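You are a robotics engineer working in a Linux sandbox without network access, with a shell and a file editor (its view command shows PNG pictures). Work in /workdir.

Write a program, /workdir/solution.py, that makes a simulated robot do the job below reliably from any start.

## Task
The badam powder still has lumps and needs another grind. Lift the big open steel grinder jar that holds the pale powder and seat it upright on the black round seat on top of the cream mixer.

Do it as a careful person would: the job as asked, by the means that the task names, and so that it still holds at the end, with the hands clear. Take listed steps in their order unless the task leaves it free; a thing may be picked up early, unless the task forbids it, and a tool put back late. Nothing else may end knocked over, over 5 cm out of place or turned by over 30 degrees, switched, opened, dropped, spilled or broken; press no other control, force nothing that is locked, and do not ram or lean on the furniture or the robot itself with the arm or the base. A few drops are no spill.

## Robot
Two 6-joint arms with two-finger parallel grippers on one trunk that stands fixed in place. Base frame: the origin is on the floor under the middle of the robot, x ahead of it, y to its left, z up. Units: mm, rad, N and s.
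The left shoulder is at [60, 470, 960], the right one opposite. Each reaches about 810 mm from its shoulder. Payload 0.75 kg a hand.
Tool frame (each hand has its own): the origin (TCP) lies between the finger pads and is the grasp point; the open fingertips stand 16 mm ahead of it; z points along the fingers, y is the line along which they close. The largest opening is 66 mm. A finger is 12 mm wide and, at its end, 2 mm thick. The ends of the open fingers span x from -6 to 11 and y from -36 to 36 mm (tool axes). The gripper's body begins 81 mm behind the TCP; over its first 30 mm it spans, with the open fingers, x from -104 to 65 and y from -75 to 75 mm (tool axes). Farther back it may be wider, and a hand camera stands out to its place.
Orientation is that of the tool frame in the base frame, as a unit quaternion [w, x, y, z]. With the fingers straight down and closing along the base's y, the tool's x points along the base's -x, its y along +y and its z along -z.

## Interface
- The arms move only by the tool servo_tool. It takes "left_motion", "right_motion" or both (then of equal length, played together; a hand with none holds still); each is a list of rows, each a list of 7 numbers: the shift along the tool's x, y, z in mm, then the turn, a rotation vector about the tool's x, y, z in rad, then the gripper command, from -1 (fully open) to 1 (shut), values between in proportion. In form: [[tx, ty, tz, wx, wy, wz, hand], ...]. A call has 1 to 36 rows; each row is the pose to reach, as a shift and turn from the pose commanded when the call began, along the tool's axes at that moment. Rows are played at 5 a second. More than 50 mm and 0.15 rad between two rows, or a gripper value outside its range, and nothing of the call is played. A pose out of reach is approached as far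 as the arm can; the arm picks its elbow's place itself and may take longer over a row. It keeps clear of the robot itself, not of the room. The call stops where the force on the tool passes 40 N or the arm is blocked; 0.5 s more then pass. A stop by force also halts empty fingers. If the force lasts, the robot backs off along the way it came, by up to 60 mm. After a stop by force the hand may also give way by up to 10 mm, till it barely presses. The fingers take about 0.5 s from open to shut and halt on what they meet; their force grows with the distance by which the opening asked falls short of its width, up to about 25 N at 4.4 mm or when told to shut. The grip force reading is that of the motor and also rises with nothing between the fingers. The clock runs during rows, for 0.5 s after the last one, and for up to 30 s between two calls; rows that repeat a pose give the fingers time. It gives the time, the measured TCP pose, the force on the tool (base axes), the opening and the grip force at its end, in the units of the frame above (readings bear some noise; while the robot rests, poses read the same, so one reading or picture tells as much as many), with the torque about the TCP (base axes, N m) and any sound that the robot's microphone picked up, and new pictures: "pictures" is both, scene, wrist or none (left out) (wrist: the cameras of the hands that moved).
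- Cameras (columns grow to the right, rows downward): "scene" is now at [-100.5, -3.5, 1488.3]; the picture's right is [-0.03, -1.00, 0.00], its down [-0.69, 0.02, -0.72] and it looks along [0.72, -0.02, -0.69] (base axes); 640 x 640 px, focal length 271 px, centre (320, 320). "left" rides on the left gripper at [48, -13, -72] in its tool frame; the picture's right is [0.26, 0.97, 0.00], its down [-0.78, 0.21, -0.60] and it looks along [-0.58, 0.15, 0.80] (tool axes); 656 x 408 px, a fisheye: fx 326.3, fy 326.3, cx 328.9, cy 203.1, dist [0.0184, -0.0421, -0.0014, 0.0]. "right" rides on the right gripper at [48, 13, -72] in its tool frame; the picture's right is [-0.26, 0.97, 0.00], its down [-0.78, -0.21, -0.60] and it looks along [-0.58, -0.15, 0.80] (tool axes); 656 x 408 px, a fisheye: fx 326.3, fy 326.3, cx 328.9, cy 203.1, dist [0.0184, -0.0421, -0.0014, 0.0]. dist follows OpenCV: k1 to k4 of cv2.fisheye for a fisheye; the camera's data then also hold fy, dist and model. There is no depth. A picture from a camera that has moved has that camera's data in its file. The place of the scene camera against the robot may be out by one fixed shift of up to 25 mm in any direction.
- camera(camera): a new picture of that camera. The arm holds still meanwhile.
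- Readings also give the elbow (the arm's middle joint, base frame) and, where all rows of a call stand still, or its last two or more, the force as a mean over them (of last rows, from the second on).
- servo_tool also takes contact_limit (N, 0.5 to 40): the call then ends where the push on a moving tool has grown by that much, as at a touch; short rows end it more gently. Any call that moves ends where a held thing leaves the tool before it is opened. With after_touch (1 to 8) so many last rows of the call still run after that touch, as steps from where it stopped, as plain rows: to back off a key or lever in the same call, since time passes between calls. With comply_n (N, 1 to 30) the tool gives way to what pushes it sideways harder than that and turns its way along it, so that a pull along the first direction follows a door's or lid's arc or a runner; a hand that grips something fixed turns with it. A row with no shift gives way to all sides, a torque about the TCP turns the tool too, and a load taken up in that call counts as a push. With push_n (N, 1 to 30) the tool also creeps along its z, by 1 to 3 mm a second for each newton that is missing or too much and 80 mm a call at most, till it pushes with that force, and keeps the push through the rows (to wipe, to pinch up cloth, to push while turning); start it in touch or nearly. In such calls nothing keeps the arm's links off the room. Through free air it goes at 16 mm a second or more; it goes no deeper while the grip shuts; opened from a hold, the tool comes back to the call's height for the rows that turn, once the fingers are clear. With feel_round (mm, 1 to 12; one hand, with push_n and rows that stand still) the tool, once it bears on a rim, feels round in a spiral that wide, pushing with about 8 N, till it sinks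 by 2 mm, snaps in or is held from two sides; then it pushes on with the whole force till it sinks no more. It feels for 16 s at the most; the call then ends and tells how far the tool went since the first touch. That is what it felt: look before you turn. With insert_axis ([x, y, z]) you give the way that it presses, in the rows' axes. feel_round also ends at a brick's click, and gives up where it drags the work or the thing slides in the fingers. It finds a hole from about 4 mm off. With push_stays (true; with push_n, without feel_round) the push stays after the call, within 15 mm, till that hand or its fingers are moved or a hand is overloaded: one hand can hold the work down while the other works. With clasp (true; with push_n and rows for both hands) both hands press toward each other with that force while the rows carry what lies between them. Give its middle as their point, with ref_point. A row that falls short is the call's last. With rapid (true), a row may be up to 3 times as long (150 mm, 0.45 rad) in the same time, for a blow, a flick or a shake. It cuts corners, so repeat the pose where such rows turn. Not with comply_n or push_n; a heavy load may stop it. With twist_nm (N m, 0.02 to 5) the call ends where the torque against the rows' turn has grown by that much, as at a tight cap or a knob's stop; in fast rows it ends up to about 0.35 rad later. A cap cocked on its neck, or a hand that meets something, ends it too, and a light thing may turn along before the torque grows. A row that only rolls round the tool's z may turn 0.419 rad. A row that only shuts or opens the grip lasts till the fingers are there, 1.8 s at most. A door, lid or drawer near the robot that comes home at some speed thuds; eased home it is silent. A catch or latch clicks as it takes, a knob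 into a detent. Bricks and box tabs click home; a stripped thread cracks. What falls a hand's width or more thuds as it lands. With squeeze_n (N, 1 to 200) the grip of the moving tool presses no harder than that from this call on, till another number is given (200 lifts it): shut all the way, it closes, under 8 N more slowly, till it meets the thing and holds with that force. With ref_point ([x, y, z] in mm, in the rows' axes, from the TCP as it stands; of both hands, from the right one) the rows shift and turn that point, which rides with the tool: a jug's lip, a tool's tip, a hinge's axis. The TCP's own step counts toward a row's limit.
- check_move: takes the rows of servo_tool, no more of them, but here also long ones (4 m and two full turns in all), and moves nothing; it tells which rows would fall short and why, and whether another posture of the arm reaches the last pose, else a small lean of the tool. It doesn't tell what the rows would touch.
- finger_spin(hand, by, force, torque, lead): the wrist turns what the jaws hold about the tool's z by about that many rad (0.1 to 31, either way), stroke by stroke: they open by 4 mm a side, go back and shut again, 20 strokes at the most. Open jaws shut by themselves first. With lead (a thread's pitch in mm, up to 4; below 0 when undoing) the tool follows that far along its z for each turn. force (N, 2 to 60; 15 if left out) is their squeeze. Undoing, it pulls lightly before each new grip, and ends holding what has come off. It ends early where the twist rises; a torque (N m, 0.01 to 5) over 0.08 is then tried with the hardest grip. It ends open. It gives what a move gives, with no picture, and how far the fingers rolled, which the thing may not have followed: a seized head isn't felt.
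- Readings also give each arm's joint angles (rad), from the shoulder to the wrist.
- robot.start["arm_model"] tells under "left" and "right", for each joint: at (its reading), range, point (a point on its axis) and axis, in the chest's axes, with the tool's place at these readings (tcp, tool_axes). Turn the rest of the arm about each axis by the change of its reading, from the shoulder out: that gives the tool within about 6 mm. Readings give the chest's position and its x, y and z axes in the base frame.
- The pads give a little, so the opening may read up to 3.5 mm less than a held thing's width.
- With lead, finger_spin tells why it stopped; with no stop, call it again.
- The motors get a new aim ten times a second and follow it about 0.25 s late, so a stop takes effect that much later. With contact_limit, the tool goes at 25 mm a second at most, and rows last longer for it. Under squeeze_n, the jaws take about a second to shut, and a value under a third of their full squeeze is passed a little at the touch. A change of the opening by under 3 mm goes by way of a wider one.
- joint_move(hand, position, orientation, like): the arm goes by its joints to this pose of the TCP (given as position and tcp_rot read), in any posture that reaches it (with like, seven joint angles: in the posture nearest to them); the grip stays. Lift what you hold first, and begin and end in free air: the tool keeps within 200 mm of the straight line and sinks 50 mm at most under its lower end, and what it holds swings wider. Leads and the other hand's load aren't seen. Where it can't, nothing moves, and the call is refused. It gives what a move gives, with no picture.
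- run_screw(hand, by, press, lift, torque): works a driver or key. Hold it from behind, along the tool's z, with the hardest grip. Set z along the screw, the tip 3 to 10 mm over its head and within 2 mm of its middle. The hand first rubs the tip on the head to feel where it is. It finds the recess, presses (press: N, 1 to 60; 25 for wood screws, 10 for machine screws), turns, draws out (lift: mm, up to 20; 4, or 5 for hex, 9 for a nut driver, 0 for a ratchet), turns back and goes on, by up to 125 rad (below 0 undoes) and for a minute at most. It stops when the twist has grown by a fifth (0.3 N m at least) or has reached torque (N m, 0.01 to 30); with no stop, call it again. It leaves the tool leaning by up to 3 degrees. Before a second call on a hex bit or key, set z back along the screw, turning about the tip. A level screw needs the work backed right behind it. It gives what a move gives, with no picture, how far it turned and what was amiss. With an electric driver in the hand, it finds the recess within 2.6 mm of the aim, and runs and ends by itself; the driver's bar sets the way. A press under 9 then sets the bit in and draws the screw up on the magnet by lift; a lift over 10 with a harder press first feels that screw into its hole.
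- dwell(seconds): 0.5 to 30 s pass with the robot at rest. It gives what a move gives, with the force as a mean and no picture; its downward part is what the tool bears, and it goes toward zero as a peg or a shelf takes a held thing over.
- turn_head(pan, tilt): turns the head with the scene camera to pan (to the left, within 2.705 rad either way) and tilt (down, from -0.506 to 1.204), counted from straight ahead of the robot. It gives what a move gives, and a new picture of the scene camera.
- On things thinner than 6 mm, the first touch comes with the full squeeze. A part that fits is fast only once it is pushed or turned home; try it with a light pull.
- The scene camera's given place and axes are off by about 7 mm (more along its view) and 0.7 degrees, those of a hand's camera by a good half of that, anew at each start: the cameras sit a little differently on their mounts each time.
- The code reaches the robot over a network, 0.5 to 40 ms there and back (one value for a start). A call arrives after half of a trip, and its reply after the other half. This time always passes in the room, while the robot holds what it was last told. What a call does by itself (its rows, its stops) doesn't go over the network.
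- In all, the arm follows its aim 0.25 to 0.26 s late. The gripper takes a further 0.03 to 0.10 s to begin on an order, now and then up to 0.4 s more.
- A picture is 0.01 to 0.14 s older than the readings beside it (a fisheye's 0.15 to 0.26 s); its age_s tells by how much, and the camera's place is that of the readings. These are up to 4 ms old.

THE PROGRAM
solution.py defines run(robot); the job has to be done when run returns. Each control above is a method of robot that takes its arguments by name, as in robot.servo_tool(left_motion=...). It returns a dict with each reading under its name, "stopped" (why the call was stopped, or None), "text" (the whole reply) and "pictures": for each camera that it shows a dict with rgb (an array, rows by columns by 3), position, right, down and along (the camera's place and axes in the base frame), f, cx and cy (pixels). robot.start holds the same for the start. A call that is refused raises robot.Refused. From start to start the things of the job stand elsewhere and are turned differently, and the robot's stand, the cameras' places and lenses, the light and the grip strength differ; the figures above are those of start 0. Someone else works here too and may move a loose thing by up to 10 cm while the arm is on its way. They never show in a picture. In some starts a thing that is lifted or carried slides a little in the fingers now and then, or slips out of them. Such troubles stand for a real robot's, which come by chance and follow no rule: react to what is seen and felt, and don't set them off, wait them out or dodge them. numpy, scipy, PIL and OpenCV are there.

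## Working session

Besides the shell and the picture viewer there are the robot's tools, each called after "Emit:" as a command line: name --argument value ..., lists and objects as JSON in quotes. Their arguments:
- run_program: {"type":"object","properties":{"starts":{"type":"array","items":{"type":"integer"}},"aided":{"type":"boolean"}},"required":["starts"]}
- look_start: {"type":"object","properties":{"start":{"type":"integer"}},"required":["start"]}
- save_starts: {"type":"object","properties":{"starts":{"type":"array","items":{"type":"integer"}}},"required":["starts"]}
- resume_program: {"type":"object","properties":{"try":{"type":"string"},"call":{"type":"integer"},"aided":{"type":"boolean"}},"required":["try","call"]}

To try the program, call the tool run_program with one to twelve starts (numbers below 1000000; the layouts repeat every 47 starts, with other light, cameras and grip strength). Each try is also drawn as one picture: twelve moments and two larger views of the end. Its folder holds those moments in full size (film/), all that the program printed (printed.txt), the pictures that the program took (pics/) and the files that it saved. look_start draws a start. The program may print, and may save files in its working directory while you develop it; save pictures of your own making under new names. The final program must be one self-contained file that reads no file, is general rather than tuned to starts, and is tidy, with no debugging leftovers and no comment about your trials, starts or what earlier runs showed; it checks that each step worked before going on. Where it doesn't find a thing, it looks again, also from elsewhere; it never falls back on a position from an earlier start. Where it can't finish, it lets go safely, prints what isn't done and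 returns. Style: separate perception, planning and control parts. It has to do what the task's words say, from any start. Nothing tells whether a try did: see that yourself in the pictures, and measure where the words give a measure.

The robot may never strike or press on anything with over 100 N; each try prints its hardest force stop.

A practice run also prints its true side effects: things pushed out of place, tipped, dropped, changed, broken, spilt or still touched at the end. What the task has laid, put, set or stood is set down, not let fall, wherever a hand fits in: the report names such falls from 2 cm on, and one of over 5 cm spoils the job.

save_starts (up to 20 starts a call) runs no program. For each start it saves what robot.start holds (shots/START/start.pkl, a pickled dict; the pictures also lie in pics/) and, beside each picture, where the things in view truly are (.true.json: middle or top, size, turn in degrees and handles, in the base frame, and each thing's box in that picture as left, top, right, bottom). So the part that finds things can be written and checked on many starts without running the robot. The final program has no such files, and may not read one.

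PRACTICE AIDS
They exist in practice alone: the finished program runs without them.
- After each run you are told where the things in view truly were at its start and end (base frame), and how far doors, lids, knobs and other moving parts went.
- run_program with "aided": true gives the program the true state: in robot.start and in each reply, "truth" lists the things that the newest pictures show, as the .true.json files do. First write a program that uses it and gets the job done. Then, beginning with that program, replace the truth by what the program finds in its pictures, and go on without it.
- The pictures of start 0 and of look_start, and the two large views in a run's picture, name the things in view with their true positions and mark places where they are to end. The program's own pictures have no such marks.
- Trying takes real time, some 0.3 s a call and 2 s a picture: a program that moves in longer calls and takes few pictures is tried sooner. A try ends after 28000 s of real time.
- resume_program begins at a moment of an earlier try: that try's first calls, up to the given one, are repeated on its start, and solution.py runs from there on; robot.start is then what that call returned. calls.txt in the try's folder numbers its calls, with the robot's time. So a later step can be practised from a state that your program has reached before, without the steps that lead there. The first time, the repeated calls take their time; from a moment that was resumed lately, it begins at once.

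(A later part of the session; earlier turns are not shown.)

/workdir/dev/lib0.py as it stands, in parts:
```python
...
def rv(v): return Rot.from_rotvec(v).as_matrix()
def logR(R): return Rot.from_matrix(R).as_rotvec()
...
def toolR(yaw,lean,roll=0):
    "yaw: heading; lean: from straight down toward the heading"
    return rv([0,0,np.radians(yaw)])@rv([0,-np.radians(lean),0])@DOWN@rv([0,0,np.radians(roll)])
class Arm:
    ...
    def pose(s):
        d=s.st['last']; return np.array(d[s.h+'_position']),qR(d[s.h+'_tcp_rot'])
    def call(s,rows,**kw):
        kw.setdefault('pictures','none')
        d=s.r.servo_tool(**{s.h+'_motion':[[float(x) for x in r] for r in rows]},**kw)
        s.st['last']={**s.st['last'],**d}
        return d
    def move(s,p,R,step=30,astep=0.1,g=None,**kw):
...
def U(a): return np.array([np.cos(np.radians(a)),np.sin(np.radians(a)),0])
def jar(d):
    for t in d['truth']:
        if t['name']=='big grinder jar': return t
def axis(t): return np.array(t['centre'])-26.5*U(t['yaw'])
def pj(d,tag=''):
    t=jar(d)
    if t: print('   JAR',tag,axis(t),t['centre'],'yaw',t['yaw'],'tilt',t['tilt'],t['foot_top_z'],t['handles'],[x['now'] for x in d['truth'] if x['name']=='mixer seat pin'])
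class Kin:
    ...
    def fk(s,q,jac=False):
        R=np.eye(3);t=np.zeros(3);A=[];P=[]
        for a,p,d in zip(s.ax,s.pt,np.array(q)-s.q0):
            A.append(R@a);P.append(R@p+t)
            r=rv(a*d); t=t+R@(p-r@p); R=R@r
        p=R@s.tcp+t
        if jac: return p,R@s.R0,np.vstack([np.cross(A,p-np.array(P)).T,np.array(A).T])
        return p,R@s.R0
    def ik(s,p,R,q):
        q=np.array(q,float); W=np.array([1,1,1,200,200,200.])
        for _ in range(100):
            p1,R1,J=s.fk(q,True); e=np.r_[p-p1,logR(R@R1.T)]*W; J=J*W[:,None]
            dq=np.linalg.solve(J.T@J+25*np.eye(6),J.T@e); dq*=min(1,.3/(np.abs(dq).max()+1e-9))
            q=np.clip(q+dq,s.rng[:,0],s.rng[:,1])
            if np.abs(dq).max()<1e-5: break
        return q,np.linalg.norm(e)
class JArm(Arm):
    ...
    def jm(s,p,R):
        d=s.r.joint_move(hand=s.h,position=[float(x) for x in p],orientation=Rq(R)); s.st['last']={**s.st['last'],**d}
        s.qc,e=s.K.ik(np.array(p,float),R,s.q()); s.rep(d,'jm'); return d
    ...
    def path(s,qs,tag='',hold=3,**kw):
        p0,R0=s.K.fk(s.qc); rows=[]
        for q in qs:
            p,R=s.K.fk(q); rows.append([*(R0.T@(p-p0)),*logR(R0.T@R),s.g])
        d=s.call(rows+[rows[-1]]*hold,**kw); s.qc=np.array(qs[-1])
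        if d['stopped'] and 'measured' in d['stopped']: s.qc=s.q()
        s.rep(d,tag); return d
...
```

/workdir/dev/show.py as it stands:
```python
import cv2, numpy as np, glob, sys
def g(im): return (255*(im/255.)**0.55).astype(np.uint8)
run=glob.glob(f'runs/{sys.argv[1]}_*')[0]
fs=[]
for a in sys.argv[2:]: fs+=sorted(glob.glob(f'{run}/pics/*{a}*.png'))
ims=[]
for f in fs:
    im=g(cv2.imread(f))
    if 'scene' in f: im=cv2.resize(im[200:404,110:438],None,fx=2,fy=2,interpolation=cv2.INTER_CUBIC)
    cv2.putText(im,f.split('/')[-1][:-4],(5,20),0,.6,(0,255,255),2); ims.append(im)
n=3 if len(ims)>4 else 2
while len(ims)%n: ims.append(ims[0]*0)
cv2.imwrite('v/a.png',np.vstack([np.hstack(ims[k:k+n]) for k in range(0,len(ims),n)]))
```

```bash
cd /workdir; head -36 runs/008*/printed.txt | cut -c1-220
```

```text
right move [ 300 -330 1100] err [ 0.8  0.4 -3.3] [ 0.222  0.609 -0.202] F [11.2, 7.3, 7.3] [-0.25, 0.26, -0.07] w 66.0 None t 2.7
jm q [ 0.787 -0.321  2.018  0.003  0.782  0.002] lead [ -2 -29   0  -2  -6  -3] Fr,t,z [14.6 -1.7  4.1] [0.26, 0.25, 0.03] p [ 329.6  198.7 1068.2] r 382 
to q [ 0.785 -0.288  2.238  0.009  0.501 -0.009] lead [ 0  4 -2 -8 -9  7] Fr,t,z [-0.8 -0.3  6.8] [0.28, 0.31, 0.01] p [326.6 201.8 999.6] r 378 
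380 j1 up   q [ 0.791 -0.36   2.241 -0.019  0.496  0.019] lead [ -6 -24  -5  20  -4 -21] Fr,t,z [11.8  1.9  0.2] [0.15, 0.26, 0.03] p [ 324.6  205.4 1025.9] r 374 
380 j1 down q [ 0.792 -0.288  2.243 -0.017  0.492  0.019] lead [ -7   4  -7  18   0 -21] Fr,t,z [-0.7 -1.   6.9] [0.38, 0.24, -0.01] p [326.9 201.7 998.9] r 378 
380 j2 up   q [ 0.784 -0.284  2.169  0.012  0.494 -0.014] lead [  1   0 -13 -11  -2  12] Fr,t,z [-11.1  -1.5  -3.7] [0.0, -0.07, 0.02] p [ 339.9  189.5 1027.5] r 396 
380 j2 down q [ 0.785 -0.284  2.238 -0.007  0.494  0.01 ] lead [  0   0  -2   8  -2 -12] Fr,t,z [0.9 2.  4.4] [-0.25, -0.13, 0.02] p [328.7 202.1 999. ] r 379 
380 j4 up   q [ 0.785 -0.283  2.241 -0.007  0.375  0.012] lead [  0  -1  -5   8  -3 -14] Fr,t,z [-1.9  1.4  5.5] [0.29, 0.35, 0.01] p [ 339.9  190.6 1013.7] r 395 
380 j4 down q [ 0.782 -0.283  2.244  0.014  0.49  -0.019] lead [  3  -1  -8 -13   2  17] Fr,t,z [-2.3 -2.1  0.2] [-0.22, -0.32, -0.02] p [327.2 202.5 996.8] r 378 
to q [ 0.785  0.159  1.745  0.009  0.553 -0.01 ] lead [  0   1 -17  -9   3   9] Fr,t,z [-13.9  -0.9  -2.5] [-0.2, -0.33, 0.0] p [424.6 104.5 994.1] r 516 
520 j1 up   q [ 0.785  0.099  1.74  -0.003  0.557  0.002] lead [  0 -39 -12   3  -1  -3] Fr,t,z [ 3.6  0.7 -7. ] [-0.08, 0.06, -0.01] p [ 423.3  107.2 1026. ] r 513 
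520 j1 down q [ 0.787  0.161  1.737 -0.007  0.56   0.007] lead [-2 -1 -9  7 -4 -8] Fr,t,z [-11.    0.8  -0.9] [-0.31, -0.23, 0.01] p [426.  104.5 995.5] r 517 
520 j2 up   q [ 0.787  0.164  1.662 -0.005  0.562  0.005] lead [ -2  -4 -14   5  -6  -6] Fr,t,z [-11.4   0.4  -2.3] [0.13, 0.18, 0.02] p [ 437.9   91.8 1024.6] r 535 
520 j2 down q [ 0.787  0.164  1.735 -0.007  0.555  0.007] lead [-2 -4 -7  7  1 -8] Fr,t,z [2.8 0.  5.5] [0.28, 0.32, -0.01] p [426.6 103.4 995.1] r 518 
520 j4 up   q [ 0.785  0.166  1.735  0.003  0.445 -0.003] lead [ 0 -6 -7 -3 -9  2] Fr,t,z [-7.  -1.1  1.9] [0.34, 0.25, -0.03] p [ 437.6   91.3 1009.7] r 535 
520 j4 down q [ 0.785  0.166  1.735  0.007  0.552 -0.009] lead [ 0 -6 -7 -7  4  8] Fr,t,z [-7.3 -0.7 -0. ] [-0.28, -0.24, 0.0] p [426.7 102.4 995.1] r 519 
to q [ 0.785  0.618  1.037  0.005  0.805 -0.009] lead [  0  -2 -25  -5  11   8] Fr,t,z [-22.2  -0.7  -4. ] [-0.21, -0.29, 0.0] p [517.1  11.6 989.6] r 647 
650 j1 up   q [0.785 0.567 1.023 0.    0.817 0.   ] lead [  0 -51 -11   0  -1  -1] Fr,t,z [ 3.  -0.3 -7.3] [-0.19, -0.3, -0.02] p [ 516.5   14.1 1026.4] r 645 
650 j1 down q [ 0.785  0.623  1.021 -0.002  0.82   0.   ] lead [ 0 -7 -9  2 -4 -1] Fr,t,z [-15.4   0.4  -0.6] [0.16, 0.26, 0.02] p [518.3  11.6 991.2] r 648 
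650 j2 up   q [ 0.785  0.63   0.946 -0.005  0.819  0.002] lead [  0 -14 -14   5  -3  -3] Fr,t,z [-20.   -0.3  -4.9] [0.03, -0.14, 0.03] p [ 527.5    3.3 1019.3] r 661 
650 j2 down q [ 0.785  0.628  1.025 -0.003  0.815  0.002] lead [  0 -12 -13   3   1  -3] Fr,t,z [7.5 0.3 5.4] [0.17, 0.22, -0.03] p [518.8  12.  987.6] r 648 
650 j4 up   q [ 0.785  0.628  1.023 -0.005  0.7    0.002] lead [  0 -12 -11   5  -4  -3] Fr,t,z [-9.1  0.3  0.5] [0.26, 0.34, -0.02] p [ 531.     0.  1002.9] r 665 
650 j4 down q [ 0.785  0.628  1.021 -0.003  0.819  0.002] lead [  0 -12  -9   3  -3  -3] Fr,t,z [-18.9  -0.5  -4. ] [-0.22, -0.27, 0.02] p [518.6  12.  987.5] r 648 
to q [ 0.785  0.761  0.955  0.007  0.407 -0.005] lead [  0  -4 -16  -6  -7   4] Fr,t,z [-23.5  -0.4  -0.5] [0.33, 0.23, -0.03] p [566.3 -37.7 988. ] r 717 
720 j1 up   q [ 0.785  0.71   0.946  0.003  0.403 -0.005] lead [  0 -53  -7  -2  -3   4] Fr,t,z [17.4 -0.7 -3.4] [-0.12, -0.26, 0.01] p [ 566.1  -36.6 1029.7] r 716 
720 j1 down q [ 0.785  0.766  0.944  0.003  0.403 -0.005] lead [ 0 -9 -5 -2 -3  4] Fr,t,z [-20.2  -0.5  -0.9] [-0.18, -0.35, -0.03] p [568.  -39.  989.4] r 719 
720 j2 up   q [ 0.785  0.77   0.864 -0.002  0.408  0.002] lead [  0 -13  -5   3  -8  -3] Fr,t,z [-25.3   0.1  -3.8] [-0.29, -0.28, -0.01] p [ 575.6  -45.8 1024.6] r 729 
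720 j2 down q [0.785 0.768 0.941 0.    0.401 0.   ] lead [  0 -11  -2   1  -1  -1] Fr,t,z [5.8 0.2 4.7] [0.07, 0.13, 0.0] p [568.9 -39.1 990.6] r 720 
720 j4 up   q [ 0.785  0.768  0.941  0.005  0.286 -0.007] lead [  0 -11  -2  -4  -6   6] Fr,t,z [ 3.2 -0.5  4.3] [0.41, 0.23, 0.01] p [ 576.1  -46.9 1010.4] r 730 
720 j4 down q [ 0.785  0.77   0.942  0.002  0.396 -0.002] lead [  0 -13  -3  -1   4   1] Fr,t,z [-5.1  0.4  2. ] [-0.27, -0.09, 0.01] p [569.2 -39.5 990.4] r 720 
 q [ 0.785  0.656  1.035 -0.003  0.805  0.002] lead [  2 -53   1   2   1   0] Fr,t,z [24.4  0.5 -1.3] [-0.28, -0.19, -0.03] p [518.5  12.  966.2] r 648 
 q [ 0.785  0.705  1.241 -0.005  0.51   0.005] lead [ 2 -6  0  3 -6 -3] Fr,t,z [0.5 0.7 6.2] [0.33, 0.42, -0.01] p [516.3  13.5 884.9] r 645 
grip q [ 0.794  0.705  1.241 -0.002  0.504  0.024] lead [ -7  -6   0   0   0 -22] Fr,t,z [ 8.5 -0.6 10.2] [0.63, 1.89, -0.35] p [513.    9.3 886.4] r 646 
   JAR  [460.811 -29.797 833.   ] [469.0, -55.0, 833.0] yaw -72.0 tilt 0 [760.0, 906.0] [[496.0, -137.0, 862.0]] []
drag q [0.784 0.597 1.436 0.007 0.405 0.037] lead [ -3 -12  14   0   5 -48] Fr,t,z [22.  -1.6  8. ] [0.33, 0.87, 0.34] p [495.6  35.6 888.2] r 615 
   JAR  [447.503  -9.26  837.   ] [457.0, -34.0, 837.0] yaw -69.0 tilt 2 [759.0, 914.0] [[487.0, -113.0, 868.0]] []
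```

```bash
cd /workdir; sed -n 37,50p runs/008*/printed.txt | cut -c1-220
```

```text
drag q [0.777 0.492 1.623 0.024 0.325 0.016] lead [ -3 -10   9  -1   5 -48] Fr,t,z [20.4 -1.9  7. ] [0.33, 0.87, 0.28] p [472.6  61.9 888.6] r 580 
   JAR  [424.503  16.74  837.   ] [434.0, -8.0, 837.0] yaw -69.0 tilt 3 [759.0, 915.0] [[465.0, -87.0, 869.0]] []
drag q [ 0.77   0.398  1.784  0.045  0.258 -0.01 ] lead [ -5 -11  12   5   4 -54] Fr,t,z [19.2 -2.1  7. ] [0.24, 0.89, 0.31] p [450.7  88.6 888.7] r 546 
   JAR  [403.503  42.74  838.   ] [413.0, 18.0, 838.0] yaw -69.0 tilt 3 [759.0, 916.0] [[444.0, -61.0, 870.0]] []
drag q [ 0.757  0.309  1.932  0.094  0.201 -0.066] lead [ -2 -14  15   2   2 -51] Fr,t,z [18.1 -1.9  6.2] [0.26, 0.91, 0.28] p [429.4 115.4 888.8] r 512 
   JAR  [383.073  69.57  838.   ] [393.0, 45.0, 838.0] yaw -68.0 tilt 3 [759.0, 916.0] [[424.0, -34.0, 871.0]] []
lift q [ 0.759  0.288  1.925  0.063  0.293 -0.054] lead [ -4 -51 -10   4   1 -33] Fr,t,z [  3.   -0.7 -13.5] [-0.59, -0.04, 0.2] p [420.9 122.7 889.9] r 501 
   JAR  [375.073  79.57  835.   ] [385.0, 55.0, 835.0] yaw -68.0 tilt 2 [759.0, 911.0] [[415.0, -25.0, 865.0]] []
lift q [ 0.759  0.257  1.883  0.042  0.394 -0.068] lead [ -4 -71 -11   9  -8  -3] Fr,t,z [  3.2  -0.8 -19.2] [-0.11, -0.36, 0.09] p [421.  123.3 909.4] r 500 
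   JAR  [380.811  89.203 844.   ] [389.0, 64.0, 844.0] yaw -72.0 tilt 11 [755.0, 933.0] [[411.0, -21.0, 868.0]] []
lift q [ 0.759  0.216  1.836  0.033  0.485 -0.066] lead [ -4 -72 -16   9  -5   5] Fr,t,z [  4.7  -0.6 -19.8] [0.0, -0.47, 0.07] p [422.2 122.4 936.6] r 502 
   JAR  [385.141  94.597 865.   ] [392.0, 69.0, 865.0] yaw -75.0 tilt 17 [766.0, 964.0] [[408.0, -18.0, 884.0]] []
lift q [ 0.757  0.18   1.773  0.028  0.585 -0.063] lead [ -2 -69 -14   7 -10  10] Fr,t,z [  3.9   0.2 -18.9] [-0.07, -0.42, 0.01] p [424.  121.6 967.6] r 504 
   JAR  [387.141  94.597 896.   ] [394.0, 69.0, 896.0] yaw -75.0 tilt 17 [797.0, 995.0] [[410.0, -19.0, 915.0]] []
```

```bash
cd /workdir; cat >> dev/lib0.py <<'E'
class CArm(JArm):
    "sag and friction compensated"
    def __init__(s,*a):
        super().__init__(*a); s.load=0.; s.trim=np.zeros(6)
    def lead(s,q,sg,load=None):
        load=s.load if load is None else load
        p,R,J=s.K.fk(q,True); w=p-200*R[:,2]
        rt=-J[2,1]; re=rt+J[2,2]; rw=rt+J[2,4]*np.cos(q[3])
        g=np.zeros(6)
        g[1]=-(0.035*re+0.04*rw+0.0051*load*rt)/1000
        g[2]=-(0.022*(rt-re)+0.0028*load*(rt-re))/1000
        g[4]=0.007*load*J[2,4]/1000
        f=np.array([.002,.0095+.37*abs(g[1]),.004,.003,.003,.003])
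        return g+sg*f+s.trim
    def follow(s,qs,tag,load=None,relax=True,hold=2,**kw):
        l0=s.load; l1=l0 if load is None else load
        at=s.q(); cs=[]; sg=np.zeros(6)
        for k,q in enumerate(qs):
            ahead=qs[min(k+2,len(qs)-1)]-at
            sg=np.where(np.abs(ahead)>0.002,np.sign(ahead),sg*(k>=len(qs)-2))
            at=np.where(sg*(q-at)>0,q,at)
            cs.append(q+s.lead(q,sg,l0+(l1-l0)*min(1,(k+1)/4)))
        s.load=l1
        cs+=[cs[-1]]*hold
        if relax: cs+=[qs[-1]+s.lead(qs[-1],0*sg)]
        out=[];prev=s.qc
        for c in cs:
            p0,R0=s.K.fk(prev);p1,R1=s.K.fk(c); n=int(max(np.linalg.norm(p1-p0)/45,np.linalg.norm(logR(R0.T@R1))/.14))+1
            out+=[prev+(c-prev)*k/n for k in range(1,n+1)]; prev=c
        for k in range(0,len(out),34):
            d=s.path(out[k:k+34],tag,hold=1,**kw)
            if d['stopped']: break
        return d
    def to(s,p,R,tag='',step=20,astep=0.06,fix=0,**kw):
        p=np.array(p,float)
        for it in range(fix+1):
            q=s.q(); p0,R0=s.K.fk(q); w=logR(R0.T@R)
            n=int(max(1,np.ceil(np.linalg.norm(p-p0)/step),np.ceil(np.linalg.norm(w)/astep))); qs=[]
            for k in range(1,n+1):
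                q,e=s.K.ik(p0+(p-p0)*k/n,R0@rv(w*k/n),q); qs.append(q)
            if e>1: print('IK short',e)
            d=s.follow(qs,tag,**kw); p1,R1=s.pose(); eq=q-s.q()
            print('      err',(p1-p).round(1),np.degrees(logR(R1@R.T)).round(1),'eq',(eq*1000).round().astype(int))
            if d['stopped'] or (np.linalg.norm(p1-p)<1.5 and np.linalg.norm(logR(R1@R.T))<0.01): break
            if it<fix: s.trim+=0.7*eq
        return d
    def grip(s,g,**kw):
        s.g=g; return s.call([[0,0,0,0,0,0,g]]*5,**kw)
E
cat > dev/e7.py <<'E'
def run(robot):
    st={'last':dict(robot.start)}
    L=CArm(robot,'left',st)
    L.grip(-0.3); p,R=L.pose(); L.move(p+[0,0,80],R); p,R=L.pose(); L.jm(p+[0,0,10],R)
    d=robot.camera(camera='scene'); d=robot.dwell(seconds=.5)
    J0=axis(jar(d)); 
    for lean,depth,roll in ((0,14,0),(0,26,0),(20,14,0),(20,26,0),(35,24,0)):
        J=axis(jar(d)); h=-50
        G=J+63*U(h+90); G[2]=904-depth; R=rv(U(h)*np.radians(-4))@toolR(h,lean)
        L.trim*=0
        print('==== lean',lean,'depth',depth)
        L.to(G+[0,0,70],R,'above'); d=L.to(G,R,'down',step=10,fix=1); pj(d)
        d=L.grip(1); pj(d,'grip'); print(d['left_grip_width'])
        G=G+[J0[0]-J[0],J0[1]-J[1],0]
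        d=L.to(G+[0,0,50],R,'lift',step=8,load=8.3,fix=1); pj(d); print(d['left_grip_width'])
        R2=rv(U(h)*np.radians(-10))@R
        d=L.to(G+[0,0,50],R2,'level',astep=0.03,fix=1,pictures='wrist'); robot.camera(camera='scene'); d=robot.dwell(seconds=2); pj(d); print(d['left_grip_width'])
        d=L.to(G+[0,0,5],R2,'set',step=8); pj(d)
        d=L.to(G,R,'set',step=3,load=0); pj(d)
        d=L.grip(-0.3); pj(d)
        L.trim*=0
        d=L.to(G+[0,0,70],R,'away')
E
cat dev/lib0.py dev/e7.py > solution.py
```

```text
(no output)
```

Emit:
resume_program --try "runs/008_start0" --call 37 --aided true

```text
start 0: the program ran to its end; ended at 221 s after 74 calls; force stops 4, the hardest at 40 N; side effects: none; picture: runs/009_start0/film.png
truly, at the start (base frame, mm): big grinder jar middle [484.0, -57.0, 833.0], turned -60.0 degrees; mixer jar seat top [580.0, 220.0, 910.0], turned 90.0 degrees; mixer motor coupler middle [580.0, 220.0, 932.0], turned to -0.0 degrees (shut 0.0, open 360.0); mixer grinder middle [582.0, 220.0, 847.0], turned 90.0 degrees; flour sieve middle [415.0, -285.0, 784.0], turned 90.0 degrees
truly, at the end (base frame, mm): big grinder jar middle [393.0, 50.0, 833.0], turned -79.0 degrees; mixer jar seat top [580.0, 220.0, 910.0], turned 90.0 degrees; big grinder jar lid pin middle [403.0, -13.0, 903.0], slid to -0.0 (shut 0.0, open 3.0); mixer seat pin middle [512.0, 220.0, 910.0], slid to -0.0 (shut 0.0, open 3.0); mixer motor coupler middle [580.0, 220.0, 932.0], turned to -0.0 degrees (shut 0.0, open 360.0); mixer grinder middle [582.0, 220.0, 847.0], turned 90.0 degrees; steel milk jug middle [416.0, -441.0, 828.0], turned -120.0 degrees; flour sieve middle [415.0, -285.0, 784.0], turned 90.0 degrees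; spice pot lid middle [405.0, -610.0, 844.0], turned 90.0 degrees; mixer grinder cord middle [501.0, 468.0, 784.0]; spice pot middle [405.0, -610.0, 804.0], turned 90.0 degrees
truly, parts that move: mixer motor coupler turns from 0 (shut) to 360 (open) degrees: -0 at the start, -0 to -0 on the way, -0 at the end; dial turns from 0 (shut) to 355 (open) degrees: 0 at the start, 0 to 0 on the way, 0 at the end; mixer seat pin slides from 0 (shut) to 3 (open) mm: -0 at the start, -0 to -0 on the way, -0 at the end; big grinder jar lid pin slides from 0 (shut) to 3 (open) mm: -0 at the start, -0 to -0 on the way, -0 at the end
0.17] p [429.4 110.2 884.6] r 516 
      err [-0.4 -1.   4.6] [-0.3 -0.1  0.2] eq [-2  8  3  4 -5 -9]
   JAR  [381.589  70.713 833.   ] [388.0, 45.0, 833.0] yaw -76.0 tilt 0 [760.0, 906.0] [[409.0, -39.0, 862.0]] [-0.0]
   JAR grip [377.854  74.174 833.   ] [382.0, 48.0, 833.0] yaw -81.0 tilt 0 [760.0, 906.0] [[396.0, -37.0, 862.0]] [-0.0]
5.0
lift q [ 0.714  0.265  1.787  0.298  0.508 -0.374] lead [ -3 -18 -18   2  -2  15] Fr,t,z [ -1.8   0.2 -12.7] [0.15, -0.34, 0.06] p [429.6 112.5 931.7] r 514 
      err [-0.9  1.8  1.7] [ 0.4 -0.8 -0.8] eq [-2  8 -5 10  2 10]
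lift q [ 0.714  0.272  1.777  0.309  0.513 -0.37 ] lead [ -4 -19 -12  -1  -5  17] Fr,t,z [ 6.4 -0.  -7.4] [0.55, 0.11, -0.09] p [430.9 109.7 931.6] r 517 
      err [ 0.4 -1.   1.6] [-0.1 -0.2 -0.4] eq [-2  1  5 -1 -3  6]
   JAR  [391.69   82.399 864.   ] [394.0, 56.0, 864.0] yaw -85.0 tilt 15 [771.0, 958.0] [[395.0, -32.0, 887.0]] [-0.0]
5.8
level q [ 0.646  0.293  1.763  0.611  0.599 -0.588] lead [ -4 -19 -15  -1  -1  21] Fr,t,z [ 6.7  0.7 -7.6] [0.55, -0.04, -0.25] p [430.3 110.4 931.1] r 516 
      err [-0.2 -0.3  1.1] [ 0.  -0.4 -0.6] eq [-2  3  1  0 -1  9]
level q [ 0.641  0.297  1.763  0.62   0.602 -0.597] lead [  0 -21 -15 -10  -5  36] Fr,t,z [ 6.9 -0.8 -6.9] [0.49, -0.08, -0.2] p [430.7 111.2 930.3] r 516 
      err [0.2 0.5 0.3] [-0.1 -0.2 -0.5] eq [ 3 -1  1 -9 -4 18]
   JAR  [384.69   81.399 871.   ] [387.0, 55.0, 871.0] yaw -85.0 tilt 8 [787.0, 955.0] [[392.0, -31.0, 901.0]] [-0.0]
6.0
set q [ 0.641  0.363  1.805  0.754  0.501 -0.735] lead [  0 -11  -4 -10  -4  18] Fr,t,z [ 7.2  0.4 -3.5] [0.6, -0.08, -0.03] p [435.1 109.1 894.7] r 520 
      err [ 4.6 -1.6  9.7] [-1.1 -0.7  0.5] eq [  3  10  11 -10  -4   0]
   JAR  [385.77   76.302 840.   ] [389.0, 50.0, 840.0] yaw -83.0 tilt 4 [758.0, 921.0] [[398.0, -35.0, 872.0]] [-0.0]
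set q [ 0.7    0.356  1.829  0.433  0.377 -0.473] lead [  9   6   5 -16   0   6] Fr,t,z [13.   4.5  3.8] [0.54, 0.84, -0.12] p [437.6 112.3 886.4] r 520 
      err [7.1 1.6 6.4] [-1.4  0.3  1.8] eq [ 12   4  12 -15  -4 -12]
   JAR  [387.944  76.013 833.   ] [393.0, 50.0, 833.0] yaw -79.0 tilt 0 [760.0, 907.0] [[409.0, -34.0, 862.0]] [-0.0]
   JAR  [387.944  76.013 833.   ] [393.0, 50.0, 833.0] yaw -79.0 tilt 0 [760.0, 906.0] [[409.0, -34.0, 862.0]] [-0.0]
away q [ 0.714  0.222  1.747  0.281  0.569 -0.328] lead [-2  1 -5 -2 -2 -3] Fr,t,z [4.5 0.4 0. ] [0.29, 0.25, -0.15] p [430.2 110.1 962.8] r 516 
      err [-0.3 -0.6 12.8] [-1.1 -0.9  0. ] eq [-2 22  3 -2 -2 -3]
```

```bash
cd /workdir; cat runs/009*/printed.txt | grep -v ' q \[' | cut -c1-130 | head -110
```

```text
left move [430.1 119.1 967.3] err [ -4.    0.8 -24.2] [ 2.444  1.931 -0.607] F [1.7, -0.3, -10.2] [-0.26, -0.26, 0.04] w 42.5 None
==== lean 0 depth 14
      err [-1.  -0.8  1.6] [-0.2 -0.1 -0.1] eq [-2  4 -2 -3  3 -1]
      err [-0.6  0.2  3.7] [-0.1 -0.2 -0.1] eq [-1  8 -4 -1 -1  0]
      err [ 0.4 -0.1  0.3] [ 0.  -0.1 -0.1] eq [-1 -2  5  1 -3  2]
   JAR  [382.221  70.209 833.   ] [393.0, 46.0, 833.0] yaw -66.0 tilt 0 [760.0, 906.0] [[428.0, -32.0, 862.0]] []
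   JAR grip [382.221  70.209 833.   ] [393.0, 46.0, 833.0] yaw -66.0 tilt 0 [760.0, 906.0] [[428.0, -33.0, 862.0]] []
4.5
      err [  0.6   2.1 -20.1] [ 1.7  1.  -0. ] eq [ -1 -36  -5  11   7   0]
      err [  0.1   0.8 -15.3] [ 1.6  1.2 -0.2] eq [ -1 -36  11   5  -9   0]
   JAR  [381.372  80.056 861.   ] [390.0, 55.0, 861.0] yaw -71.0 tilt 5 [778.0, 944.0] [[417.0, -29.0, 885.0]] []
3.5
      err [  3.    2.3 -13.4] [ 5.5 -4.2 -0.3] eq [-38 -15  -5 118  23 -42]
   JAR  [379.372  81.056 860.   ] [388.0, 56.0, 860.0] yaw -71.0 tilt 3 [782.0, 938.0] [[416.0, -27.0, 886.0]] [-0.0]
3.5
      err [-0.5 -0.6  7.4] [-0.4 -1.  -0.1] eq [-3 19 -8  5  6 -1]
   JAR  [376.372  71.056 850.   ] [385.0, 46.0, 850.0] yaw -71.0 tilt 4 [768.0, 932.0] [[414.0, -33.0, 883.0]] [-0.0]
      err [1.1 1.7 6.9] [-5.6  5.4 -0.1] eq [  55   -2   14 -138  -33   86]
   JAR  [377.936  73.902 842.   ] [387.0, 49.0, 842.0] yaw -70.0 tilt 3 [764.0, 921.0] [[416.0, -31.0, 875.0]] [-0.0]
   JAR  [377.936  72.902 833.   ] [387.0, 48.0, 833.0] yaw -70.0 tilt 0 [760.0, 906.0] [[417.0, -33.0, 862.0]] [-0.0]
      err [ 2.4  0.4 15.8] [-1.5 -0.5  0.4] eq [  8  18  20 -15 -13   0]
==== lean 0 depth 26
      err [ 2.7 -0.5  8.7] [-1.1 -0.1  0.4] eq [  8   4  22 -14 -14   0]
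      err [ 3.2 -2.1 18.3] [-1.7 -0.7  0.1] eq [  7  25  17 -15 -14   7]
      err [ 0.7 -1.4  6.1] [-0.6 -0.2  0.2] eq [ 1  8  6 -7 -4 -2]
   JAR  [377.936  72.902 833.   ] [387.0, 48.0, 833.0] yaw -70.0 tilt 0 [760.0, 906.0] [[417.0, -33.0, 862.0]] [-0.0]
   JAR grip [377.372  73.056 833.   ] [386.0, 48.0, 833.0] yaw -71.0 tilt 0 [760.0, 907.0] [[414.0, -33.0, 862.0]] [-0.0]
3.5
      err [-0.3  0.3 -7.3] [0.5 0.4 0.1] eq [ -1 -14   0   2   2  -5]
      err [-0.1  0.7 -8.5] [0.7 0.3 0. ] eq [ -1 -16  -2   5   4  -1]
   JAR  [383.696  78.473 860.   ] [391.0, 53.0, 860.0] yaw -74.0 tilt 7 [775.0, 945.0] [[412.0, -32.0, 884.0]] [-0.0]
3.0
      err [0.9 0.4 3.6] [ 0.3 -1.1 -0.3] eq [-4  7  0 18  3 -2]
      err [1.1 0.8 4.3] [-0.1 -0.7 -0.1] eq [ 1  7  1  5 -1  2]
   JAR  [378.696  73.473 884.   ] [386.0, 48.0, 884.0] yaw -74.0 tilt 3 [806.0, 963.0] [[412.0, -34.0, 915.0]] [-0.0]
3.0
      err [1.2 0.5 5. ] [-0.3 -0.7 -0.2] eq [ 1 13 -4  4  5  3]
   JAR  [378.696  73.473 840.   ] [386.0, 48.0, 840.0] yaw -74.0 tilt 3 [761.0, 918.0] [[411.0, -34.0, 871.0]] [-0.0]
      err [ 2.1 -0.5  6.5] [-1.  -0.4  0.7] eq [ 5 12  0 -8  5 -4]
   JAR  [381.696  73.473 833.   ] [389.0, 48.0, 833.0] yaw -74.0 tilt 0 [760.0, 906.0] [[413.0, -35.0, 862.0]] [-0.0]
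   JAR  [381.696  73.473 833.   ] [389.0, 48.0, 833.0] yaw -74.0 tilt 0 [760.0, 906.0] [[413.0, -35.0, 862.0]] [-0.0]
      err [ 1.2  0.2 13.9] [-1.2 -1.1  0.2] eq [ 1 25  4 -2 -2  0]
==== lean 20 depth 14
      err [ 0.4 -1.8 14.8] [-1.4 -1.5 -0. ] eq [-3 25  4 -2  5  0]
      err [ 1.7 -4.  15. ] [-1.5 -1.1 -0. ] eq [-3 24  8 -7  0  3]
      err [0.6 0.2 4.1] [-0.3 -0.4  0.2] eq [-1  9  1  4  0 -6]
   JAR  [381.696  73.473 833.   ] [389.0, 48.0, 833.0] yaw -74.0 tilt 0 [760.0, 906.0] [[413.0, -35.0, 862.0]] [-0.0]
   JAR grip [381.696  73.473 833.   ] [389.0, 48.0, 833.0] yaw -74.0 tilt 0 [760.0, 907.0] [[412.0, -35.0, 862.0]] [-0.0]
3.5
      err [1.4 2.7 3.2] [ 0.2 -0.9 -0.4] eq [ 2  9 -6 11  4  8]
      err [0.  1.4 1.9] [-0.1 -0.1 -0.1] eq [ 2  5 -2 -1 -1  3]
   JAR  [385.49   79.921 870.   ] [391.0, 54.0, 870.0] yaw -78.0 tilt 9 [782.0, 959.0] [[406.0, -33.0, 893.0]] [-0.0]
3.5
      err [-0.4  1.   1.9] [ 0.2 -0.5 -0.4] eq [-1  7 -3  6  0  4]
      err [-0.1 -0.1 -0.6] [-0.1 -0.1 -0.4] eq [-1 -2  2 -1  0  7]
   JAR  [379.398  77.097 874.   ] [384.0, 51.0, 874.0] yaw -80.0 tilt 3 [795.0, 952.0] [[397.0, -35.0, 900.0]] [-0.0]
4.8
      err [ 0.9 -0.9  3. ] [-0.3 -0.3 -0.4] eq [ 1  0  7 -1 -5  5]
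   JAR  [378.944  75.013 834.   ] [384.0, 49.0, 834.0] yaw -79.0 tilt 1 [759.0, 909.0] [[400.0, -36.0, 862.0]] [-0.0]
      err [ 2.  -1.   4.7] [-1.   0.3  0.8] eq [  4   4   7 -13  -4  -2]
   JAR  [381.589  70.713 833.   ] [388.0, 45.0, 833.0] yaw -76.0 tilt 0 [760.0, 906.0] [[409.0, -38.0, 862.0]] [-0.0]
   JAR  [381.589  70.713 833.   ] [388.0, 45.0, 833.0] yaw -76.0 tilt 0 [760.0, 906.0] [[409.0, -38.0, 862.0]] [-0.0]
      err [ 0.5  0.1 11.6] [-1.  -0.9  0.1] eq [ 1 19  3 -2  0 -1]
==== lean 20 depth 26
      err [ 1.2 -0.5 14.8] [-1.4 -1.4  0.2] eq [ 1 27  2 -1  5 -2]
      err [ 1.6 -2.  13.5] [-1.3 -1.  -0.2] eq [ 1 25  1 -7  1  7]
      err [ 0.9 -0.7  5.5] [-0.4 -0.2  0.2] eq [-1  9  3 -1 -5 -5]
   JAR  [381.589  70.713 833.   ] [388.0, 45.0, 833.0] yaw -76.0 tilt 0 [760.0, 906.0] [[409.0, -38.0, 862.0]] [-0.0]
   JAR grip [382.589  71.713 833.   ] [389.0, 46.0, 833.0] yaw -76.0 tilt 0 [760.0, 906.0] [[409.0, -38.0, 862.0]] [-0.0]
3.5
      err [-0.6  0.6  3.2] [ 0.  -0.9 -0.5] eq [-3 11 -7  8  5  4]
      err [ 1.  -0.1  2.6] [ 0.  -0.2 -0.3] eq [ 1  1  7  1 -5  6]
   JAR  [384.854  81.174 869.   ] [389.0, 55.0, 869.0] yaw -81.0 tilt 9 [778.0, 959.0] [[399.0, -33.0, 889.0]] [-0.0]
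4.2
      err [2.3 0.1 1.2] [ 0.2 -0.5 -0.7] eq [ 2 -5 13  6 -6 10]
      err [1.  1.  0.6] [-0.3 -0.4  0.2] eq [ 2  4 -5  1  8  1]
   JAR  [379.77   79.302 875.   ] [383.0, 53.0, 875.0] yaw -83.0 tilt 2 [799.0, 951.0] [[393.0, -33.0, 902.0]] [-0.0]
4.8
      err [ 0.7 -0.   3.4] [-0.4 -0.4  0.1] eq [ 1  8 -2 -2  5  0]
   JAR  [378.312  78.242 834.   ] [382.0, 52.0, 834.0] yaw -82.0 tilt 1 [759.0, 908.0] [[394.0, -34.0, 861.0]] [-0.0]
      err [ 0.  -1.1  6.6] [-1.1  0.   0.8] eq [  1  13  -1 -14   0  -5]
   JAR  [381.589  70.713 833.   ] [388.0, 45.0, 833.0] yaw -76.0 tilt 0 [760.0, 906.0] [[409.0, -39.0, 862.0]] [-0.0]
   JAR  [381.589  70.713 833.   ] [388.0, 45.0, 833.0] yaw -76.0 tilt 0 [760.0, 906.0] [[409.0, -39.0, 862.0]] [-0.0]
      err [ 0.8 -0.8 12.7] [-1.2 -0.9  0.3] eq [ 1 22  5 -5 -1 -2]
==== lean 35 depth 24
      err [ 1.1 -2.6 13.2] [-1.3 -1.3 -0.1] eq [-2 20  7 -8  4  6]
      err [ 2.5 -3.9 16.2] [-1.5 -1.4 -0. ] eq [ -2  25   6 -12   4   7]
      err [-0.4 -1.   4.6] [-0.3 -0.1  0.2] eq [-2  8  3  4 -5 -9]
   JAR  [381.589  70.713 833.   ] [388.0, 45.0, 833.0] yaw -76.0 tilt 0 [760.0, 906.0] [[409.0, -39.0, 862.0]] [-0.0]
   JAR grip [377.854  74.174 833.   ] [382.0, 48.0, 833.0] yaw -81.0 tilt 0 [760.0, 906.0] [[396.0, -37.0, 862.0]] [-0.0]
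5.0
      err [-0.9  1.8  1.7] [ 0.4 -0.8 -0.8] eq [-2  8 -5 10  2 10]
      err [ 0.4 -1.   1.6] [-0.1 -0.2 -0.4] eq [-2  1  5 -1 -3  6]
   JAR  [391.69   82.399 864.   ] [394.0, 56.0, 864.0] yaw -85.0 tilt 15 [771.0, 958.0] [[395.0, -32.0, 887.0]] [-0.0]
5.8
      err [-0.2 -0.3  1.1] [ 0.  -0.4 -0.6] eq [-2  3  1  0 -1  9]
      err [0.2 0.5 0.3] [-0.1 -0.2 -0.5] eq [ 3 -1  1 -9 -4 18]
   JAR  [384.69   81.399 871.   ] [387.0, 55.0, 871.0] yaw -85.0 tilt 8 [787.0, 955.0] [[392.0, -31.0, 901.0]] [-0.0]
6.0
      err [ 4.6 -1.6  9.7] [-1.1 -0.7  0.5] eq [  3  10  11 -10  -4   0]
   JAR  [385.77   76.302 840.   ] [389.0, 50.0, 840.0] yaw -83.0 tilt 4 [758.0, 921.0] [[398.0, -35.0, 872.0]] [-0.0]
      err [7.1 1.6 6.4] [-1.4  0.3  1.8] eq [ 12   4  12 -15  -4 -12]
   JAR  [387.944  76.013 833.   ] [393.0, 50.0, 833.0] yaw -79.0 tilt 0 [760.0, 907.0] [[409.0, -34.0, 862.0]] [-0.0]
   JAR  [387.944  76.013 833.   ] [393.0, 50.0, 833.0] yaw -79.0 tilt 0 [760.0, 906.0] [[409.0, -34.0, 862.0]] [-0.0]
      err [-0.3 -0.6 12.8] [-1.1 -0.9  0. ] eq [-2 22  3 -2 -2 -3]
```

```bash
cd /workdir; cat runs/009*/printed.txt | grep  ' q \[' | cut -c1-230 | sed -n '1,12p;17,20p;41,48p'; python3 dev/show.py 009 left
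```

```text
jm q [ 0.757  0.209  1.838  0.031  0.478 -0.049] lead [ -1 -15 -13   6   3  -6] Fr,t,z [-8.5  1.  -3. ] [-0.17, -0.32, -0.05] p [423.4 122.7 940.9] r 503 
above q [ 0.745  0.593  1.026  0.072  1.527 -0.133] lead [ -2 -24  -8  -3   3  -1] Fr,t,z [-1.9 -0.6 -0.7] [-0.06, 0.08, 0.04] p [429.5 109.9 961.6] r 516 
down q [ 0.744  0.634  1.187  0.072  1.328 -0.148] lead [ -1 -21 -10  -1  -1   0] Fr,t,z [-12.9  -0.4  -3.3] [-0.21, -0.31, 0.03] p [429.9 110.9 893.7] r 515 
down q [ 0.744  0.644  1.178  0.07   1.33  -0.15 ] lead [ -2 -26  -4   1  -4   2] Fr,t,z [ 4.1  0.8 -0.2] [-0.04, 0.11, 0.04] p [430.9 110.6 890.3] r 516 
lift q [ 0.744  0.641  1.084  0.059  1.461 -0.138] lead [ -2 -81 -21  10   7   0] Fr,t,z [ 19.3   0.8 -14.7] [0.34, -0.28, 0.0] p [431.1 112.8 919.9] r 515 
lift q [ 0.744  0.641  1.068  0.065  1.477 -0.138] lead [0 0 0 0 0 0] Fr,t,z [-4.7 -0.9 -4. ] [0.22, -0.21, 0.03] p [430.6 111.5 924.7] r 515 stopped in row 5 (left hand): the force on the tool passed i
level q [ 0.716  0.646  1.056  0.122  1.487 -0.175] lead [0 0 0 0 0 0] Fr,t,z [-6.2 -0.5 -6.2] [0.15, -0.4, -0.02] p [433.5 113.  926.6] r 517 stopped in row 5 (left hand): the force on the tool passed i
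set q [ 0.681  0.644  1.154  0.239  1.381 -0.246] lead [ -5 -52 -27  12  11  -1] Fr,t,z [ 15.6   0.6 -16.3] [0.22, -0.7, 0.07] p [430.  110.1 902.4] r 516 
set q [ 0.688  0.644  1.169  0.209  1.36  -0.234] lead [0 0 0 0 0 0] Fr,t,z [-2.6 -1.1 -5.8] [0.35, -0.67, 0.05] p [431.6 112.4 896.9] r 516 stopped in row 2 (left hand): the force on the tool passed i
away q [ 0.735  0.579  1.004  0.084  1.543 -0.134] lead [  8 -10  14 -15 -13   0] Fr,t,z [ 1.6  1.  -3.2] [0.06, -0.1, -0.02] p [432.9 111.1 975.8] r 517 
above q [ 0.737  0.576  1.072  0.084  1.491 -0.136] lead [  8 -24  16 -14 -14   0] Fr,t,z [14.2  0.5 -2.2] [0.02, -0.12, 0.02] p [428.9 112.9 956.7] r 513 
down q [ 0.738  0.611  1.218  0.087  1.295 -0.157] lead [  7  -4  11 -15 -14   7] Fr,t,z [-12.3  -0.7  -4. ] [-0.25, -0.3, 0.0] p [429.4 111.3 896.3] r 515 
level q [ 0.677  0.63   1.079  0.236  1.477 -0.227] lead [  1 -30   0   8  -7   2] Fr,t,z [11.3  1.5 -6.4] [0.63, -0.04, -0.09] p [431.6 111.5 932.3] r 516 
set q [ 0.677  0.663  1.169  0.241  1.351 -0.258] lead [  1 -26  -4   8  -1   3] Fr,t,z [ 5.9  0.1 -9.2] [0.24, -0.46, 0.02] p [431.7 111.2 888. ] r 516 
set q [ 0.738  0.642  1.203  0.08   1.29  -0.147] lead [ 6 -4  5 -4 -1 -3] Fr,t,z [15.7  2.4  3.2] [-0.04, 0.56, 0.02] p [432.6 110.2 884.5] r 518 
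away q [ 0.742  0.576  1.054  0.072  1.494 -0.136] lead [ 1 -3 -3 -2 -2  0] Fr,t,z [-9.3  0.1 -5.9] [-0.12, -0.28, 0.06] p [431.7 110.9 961.9] r 517 
above q [ 0.714  0.222  1.747  0.288  0.562 -0.337] lead [-2 -1 -2 -8  4  6] Fr,t,z [11.6  0.3  2.1] [0.32, 0.3, -0.13] p [430.9 108.6 963.2] r 518 
down q [ 0.714  0.332  1.838  0.431  0.368 -0.494] lead [ -2   3  -2 -12   4   7] Fr,t,z [ 5.9  0.5 -1.1] [-0.06, -0.09, -0.02] p [432.3 107.3 896.2] r 520 
down q [ 0.714  0.349  1.841  0.415  0.377 -0.478] lead [-3  3  0 -4 -2 -4] Fr,t,z [ 5.4 -0.6  0.5] [0.26, 0.33, -0.17] p [429.4 110.2 884.6] r 516 
lift q [ 0.714  0.265  1.787  0.298  0.508 -0.374] lead [ -3 -18 -18   2  -2  15] Fr,t,z [ -1.8   0.2 -12.7] [0.15, -0.34, 0.06] p [429.6 112.5 931.7] r 514 
lift q [ 0.714  0.272  1.777  0.309  0.513 -0.37 ] lead [ -4 -19 -12  -1  -5  17] Fr,t,z [ 6.4 -0.  -7.4] [0.55, 0.11, -0.09] p [430.9 109.7 931.6] r 517 
level q [ 0.646  0.293  1.763  0.611  0.599 -0.588] lead [ -4 -19 -15  -1  -1  21] Fr,t,z [ 6.7  0.7 -7.6] [0.55, -0.04, -0.25] p [430.3 110.4 931.1] r 516 
level q [ 0.641  0.297  1.763  0.62   0.602 -0.597] lead [  0 -21 -15 -10  -5  36] Fr,t,z [ 6.9 -0.8 -6.9] [0.49, -0.08, -0.2] p [430.7 111.2 930.3] r 516 
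set q [ 0.641  0.363  1.805  0.754  0.501 -0.735] lead [  0 -11  -4 -10  -4  18] Fr,t,z [ 7.2  0.4 -3.5] [0.6, -0.08, -0.03] p [435.1 109.1 894.7] r 520 
```

View /workdir/v/a.png

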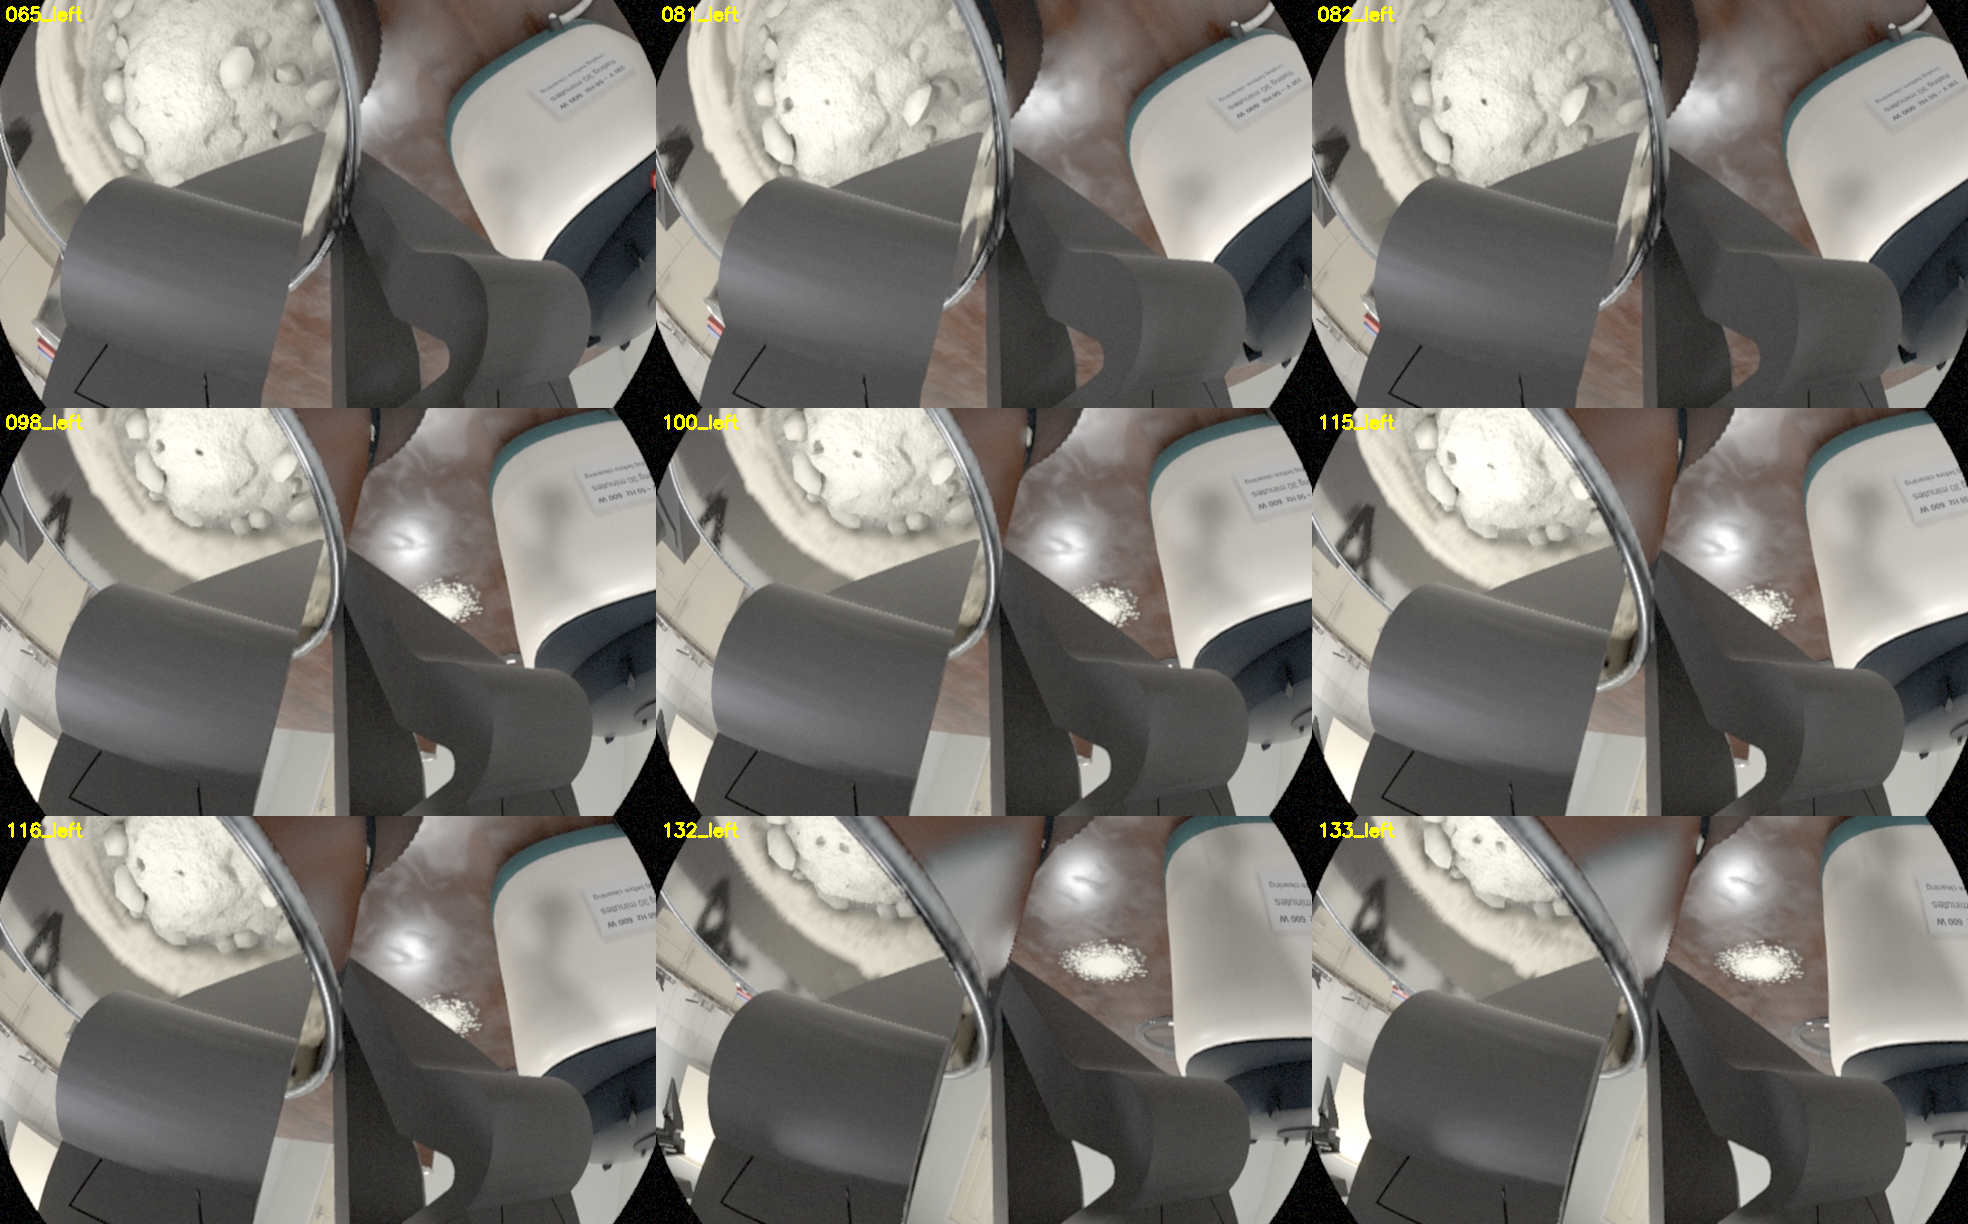

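```bash
cd /workdir; cat >> dev/lib0.py <<'E'
Z=np.array([0,0,1.])
def pinch(A,th,sg,lean,roll,z):
    u=U(th); p=np.array([A[0],A[1],z])+63*u
    return p,rv(np.cross(Z,u)*np.radians(roll))@toolR(th+90*sg,lean)
def foot(t):
    "foot centre and up vector from truth (approx)"
    c=np.array(t['centre']);h=np.array(t['handles'][0]); return c,h
E
cat > dev/e8.py <<'E'
def run(robot):
    st={'last':dict(robot.start)}
    L=CArm(robot,'left',st);Rr=CArm(robot,'right',st)
    T={t['name']:t for t in robot.start['truth']}
    S=np.array(T['mixer jar seat']['top']);J=axis(T['big grinder jar'])
    Rr.to([300,-330,1100],toolR(50,0))
    th=105;sg=-1;lean=20;z=904-18
    p,R=pinch(J,th,sg,lean,4,z)
    L.to(p-90*U(th-90)+[0,0,110],R,'look'); robot.camera(camera='left'); robot.camera(camera='scene')
    L.to(p+[0,0,60],R,'above',fix=1); robot.camera(camera='left')
    d=L.to(p,R,'down',step=10,fix=1); robot.camera(camera='left')
    d=L.grip(1); pj(d,'grip')
    A=S+[-182,-105,0]
    p,R=pinch(A,th,sg,lean,4,z)
    d=L.to(p,R,'drag',step=10); pj(d)
    d=L.to(p+[0,0,40],R,'lift',step=8,load=8.3); pj(d)
    p,R=pinch(A,th,sg,lean,13,z+40)
    d=L.to(p,R,'level',astep=.03); pj(d)
    d=L.to(p+[0,0,155],R,'rise',step=12,fix=1); pj(d)
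    v=S[:2]-[60,470]; r=np.linalg.norm(v); h=np.degrees(np.arctan2(v[1],v[0]))
    Rr.to([400,-150,1050],toolR(65,30))
    for rr in (490,520,550,r):
        p,R=pinch(np.array([60,470,0])+rr*U(h),h+150,sg,lean,13,z+195)
        d=L.to(p,R,'out',step=10); pj(d)
        if rr<r:
            d=L.follow([L.q()+[0,-0.02*k,0,0,0,0] for k in (1,2,3)],'shoulder up'); pj(d)
    robot.camera(camera='left');robot.camera(camera='right');robot.camera(camera='scene')
    for p,R in (([440,-60,1050],toolR(65,30)),([440,-60,1130],toolR(65,20)),([450,-40,960],toolR(65,45))):
        Rr.to(p,R);robot.camera(camera='right')
    print(repr(L.qc),repr(L.trim),repr(Rr.qc))
E
cat dev/lib0.py dev/e8.py > solution.py
```

```text
(no output)
```

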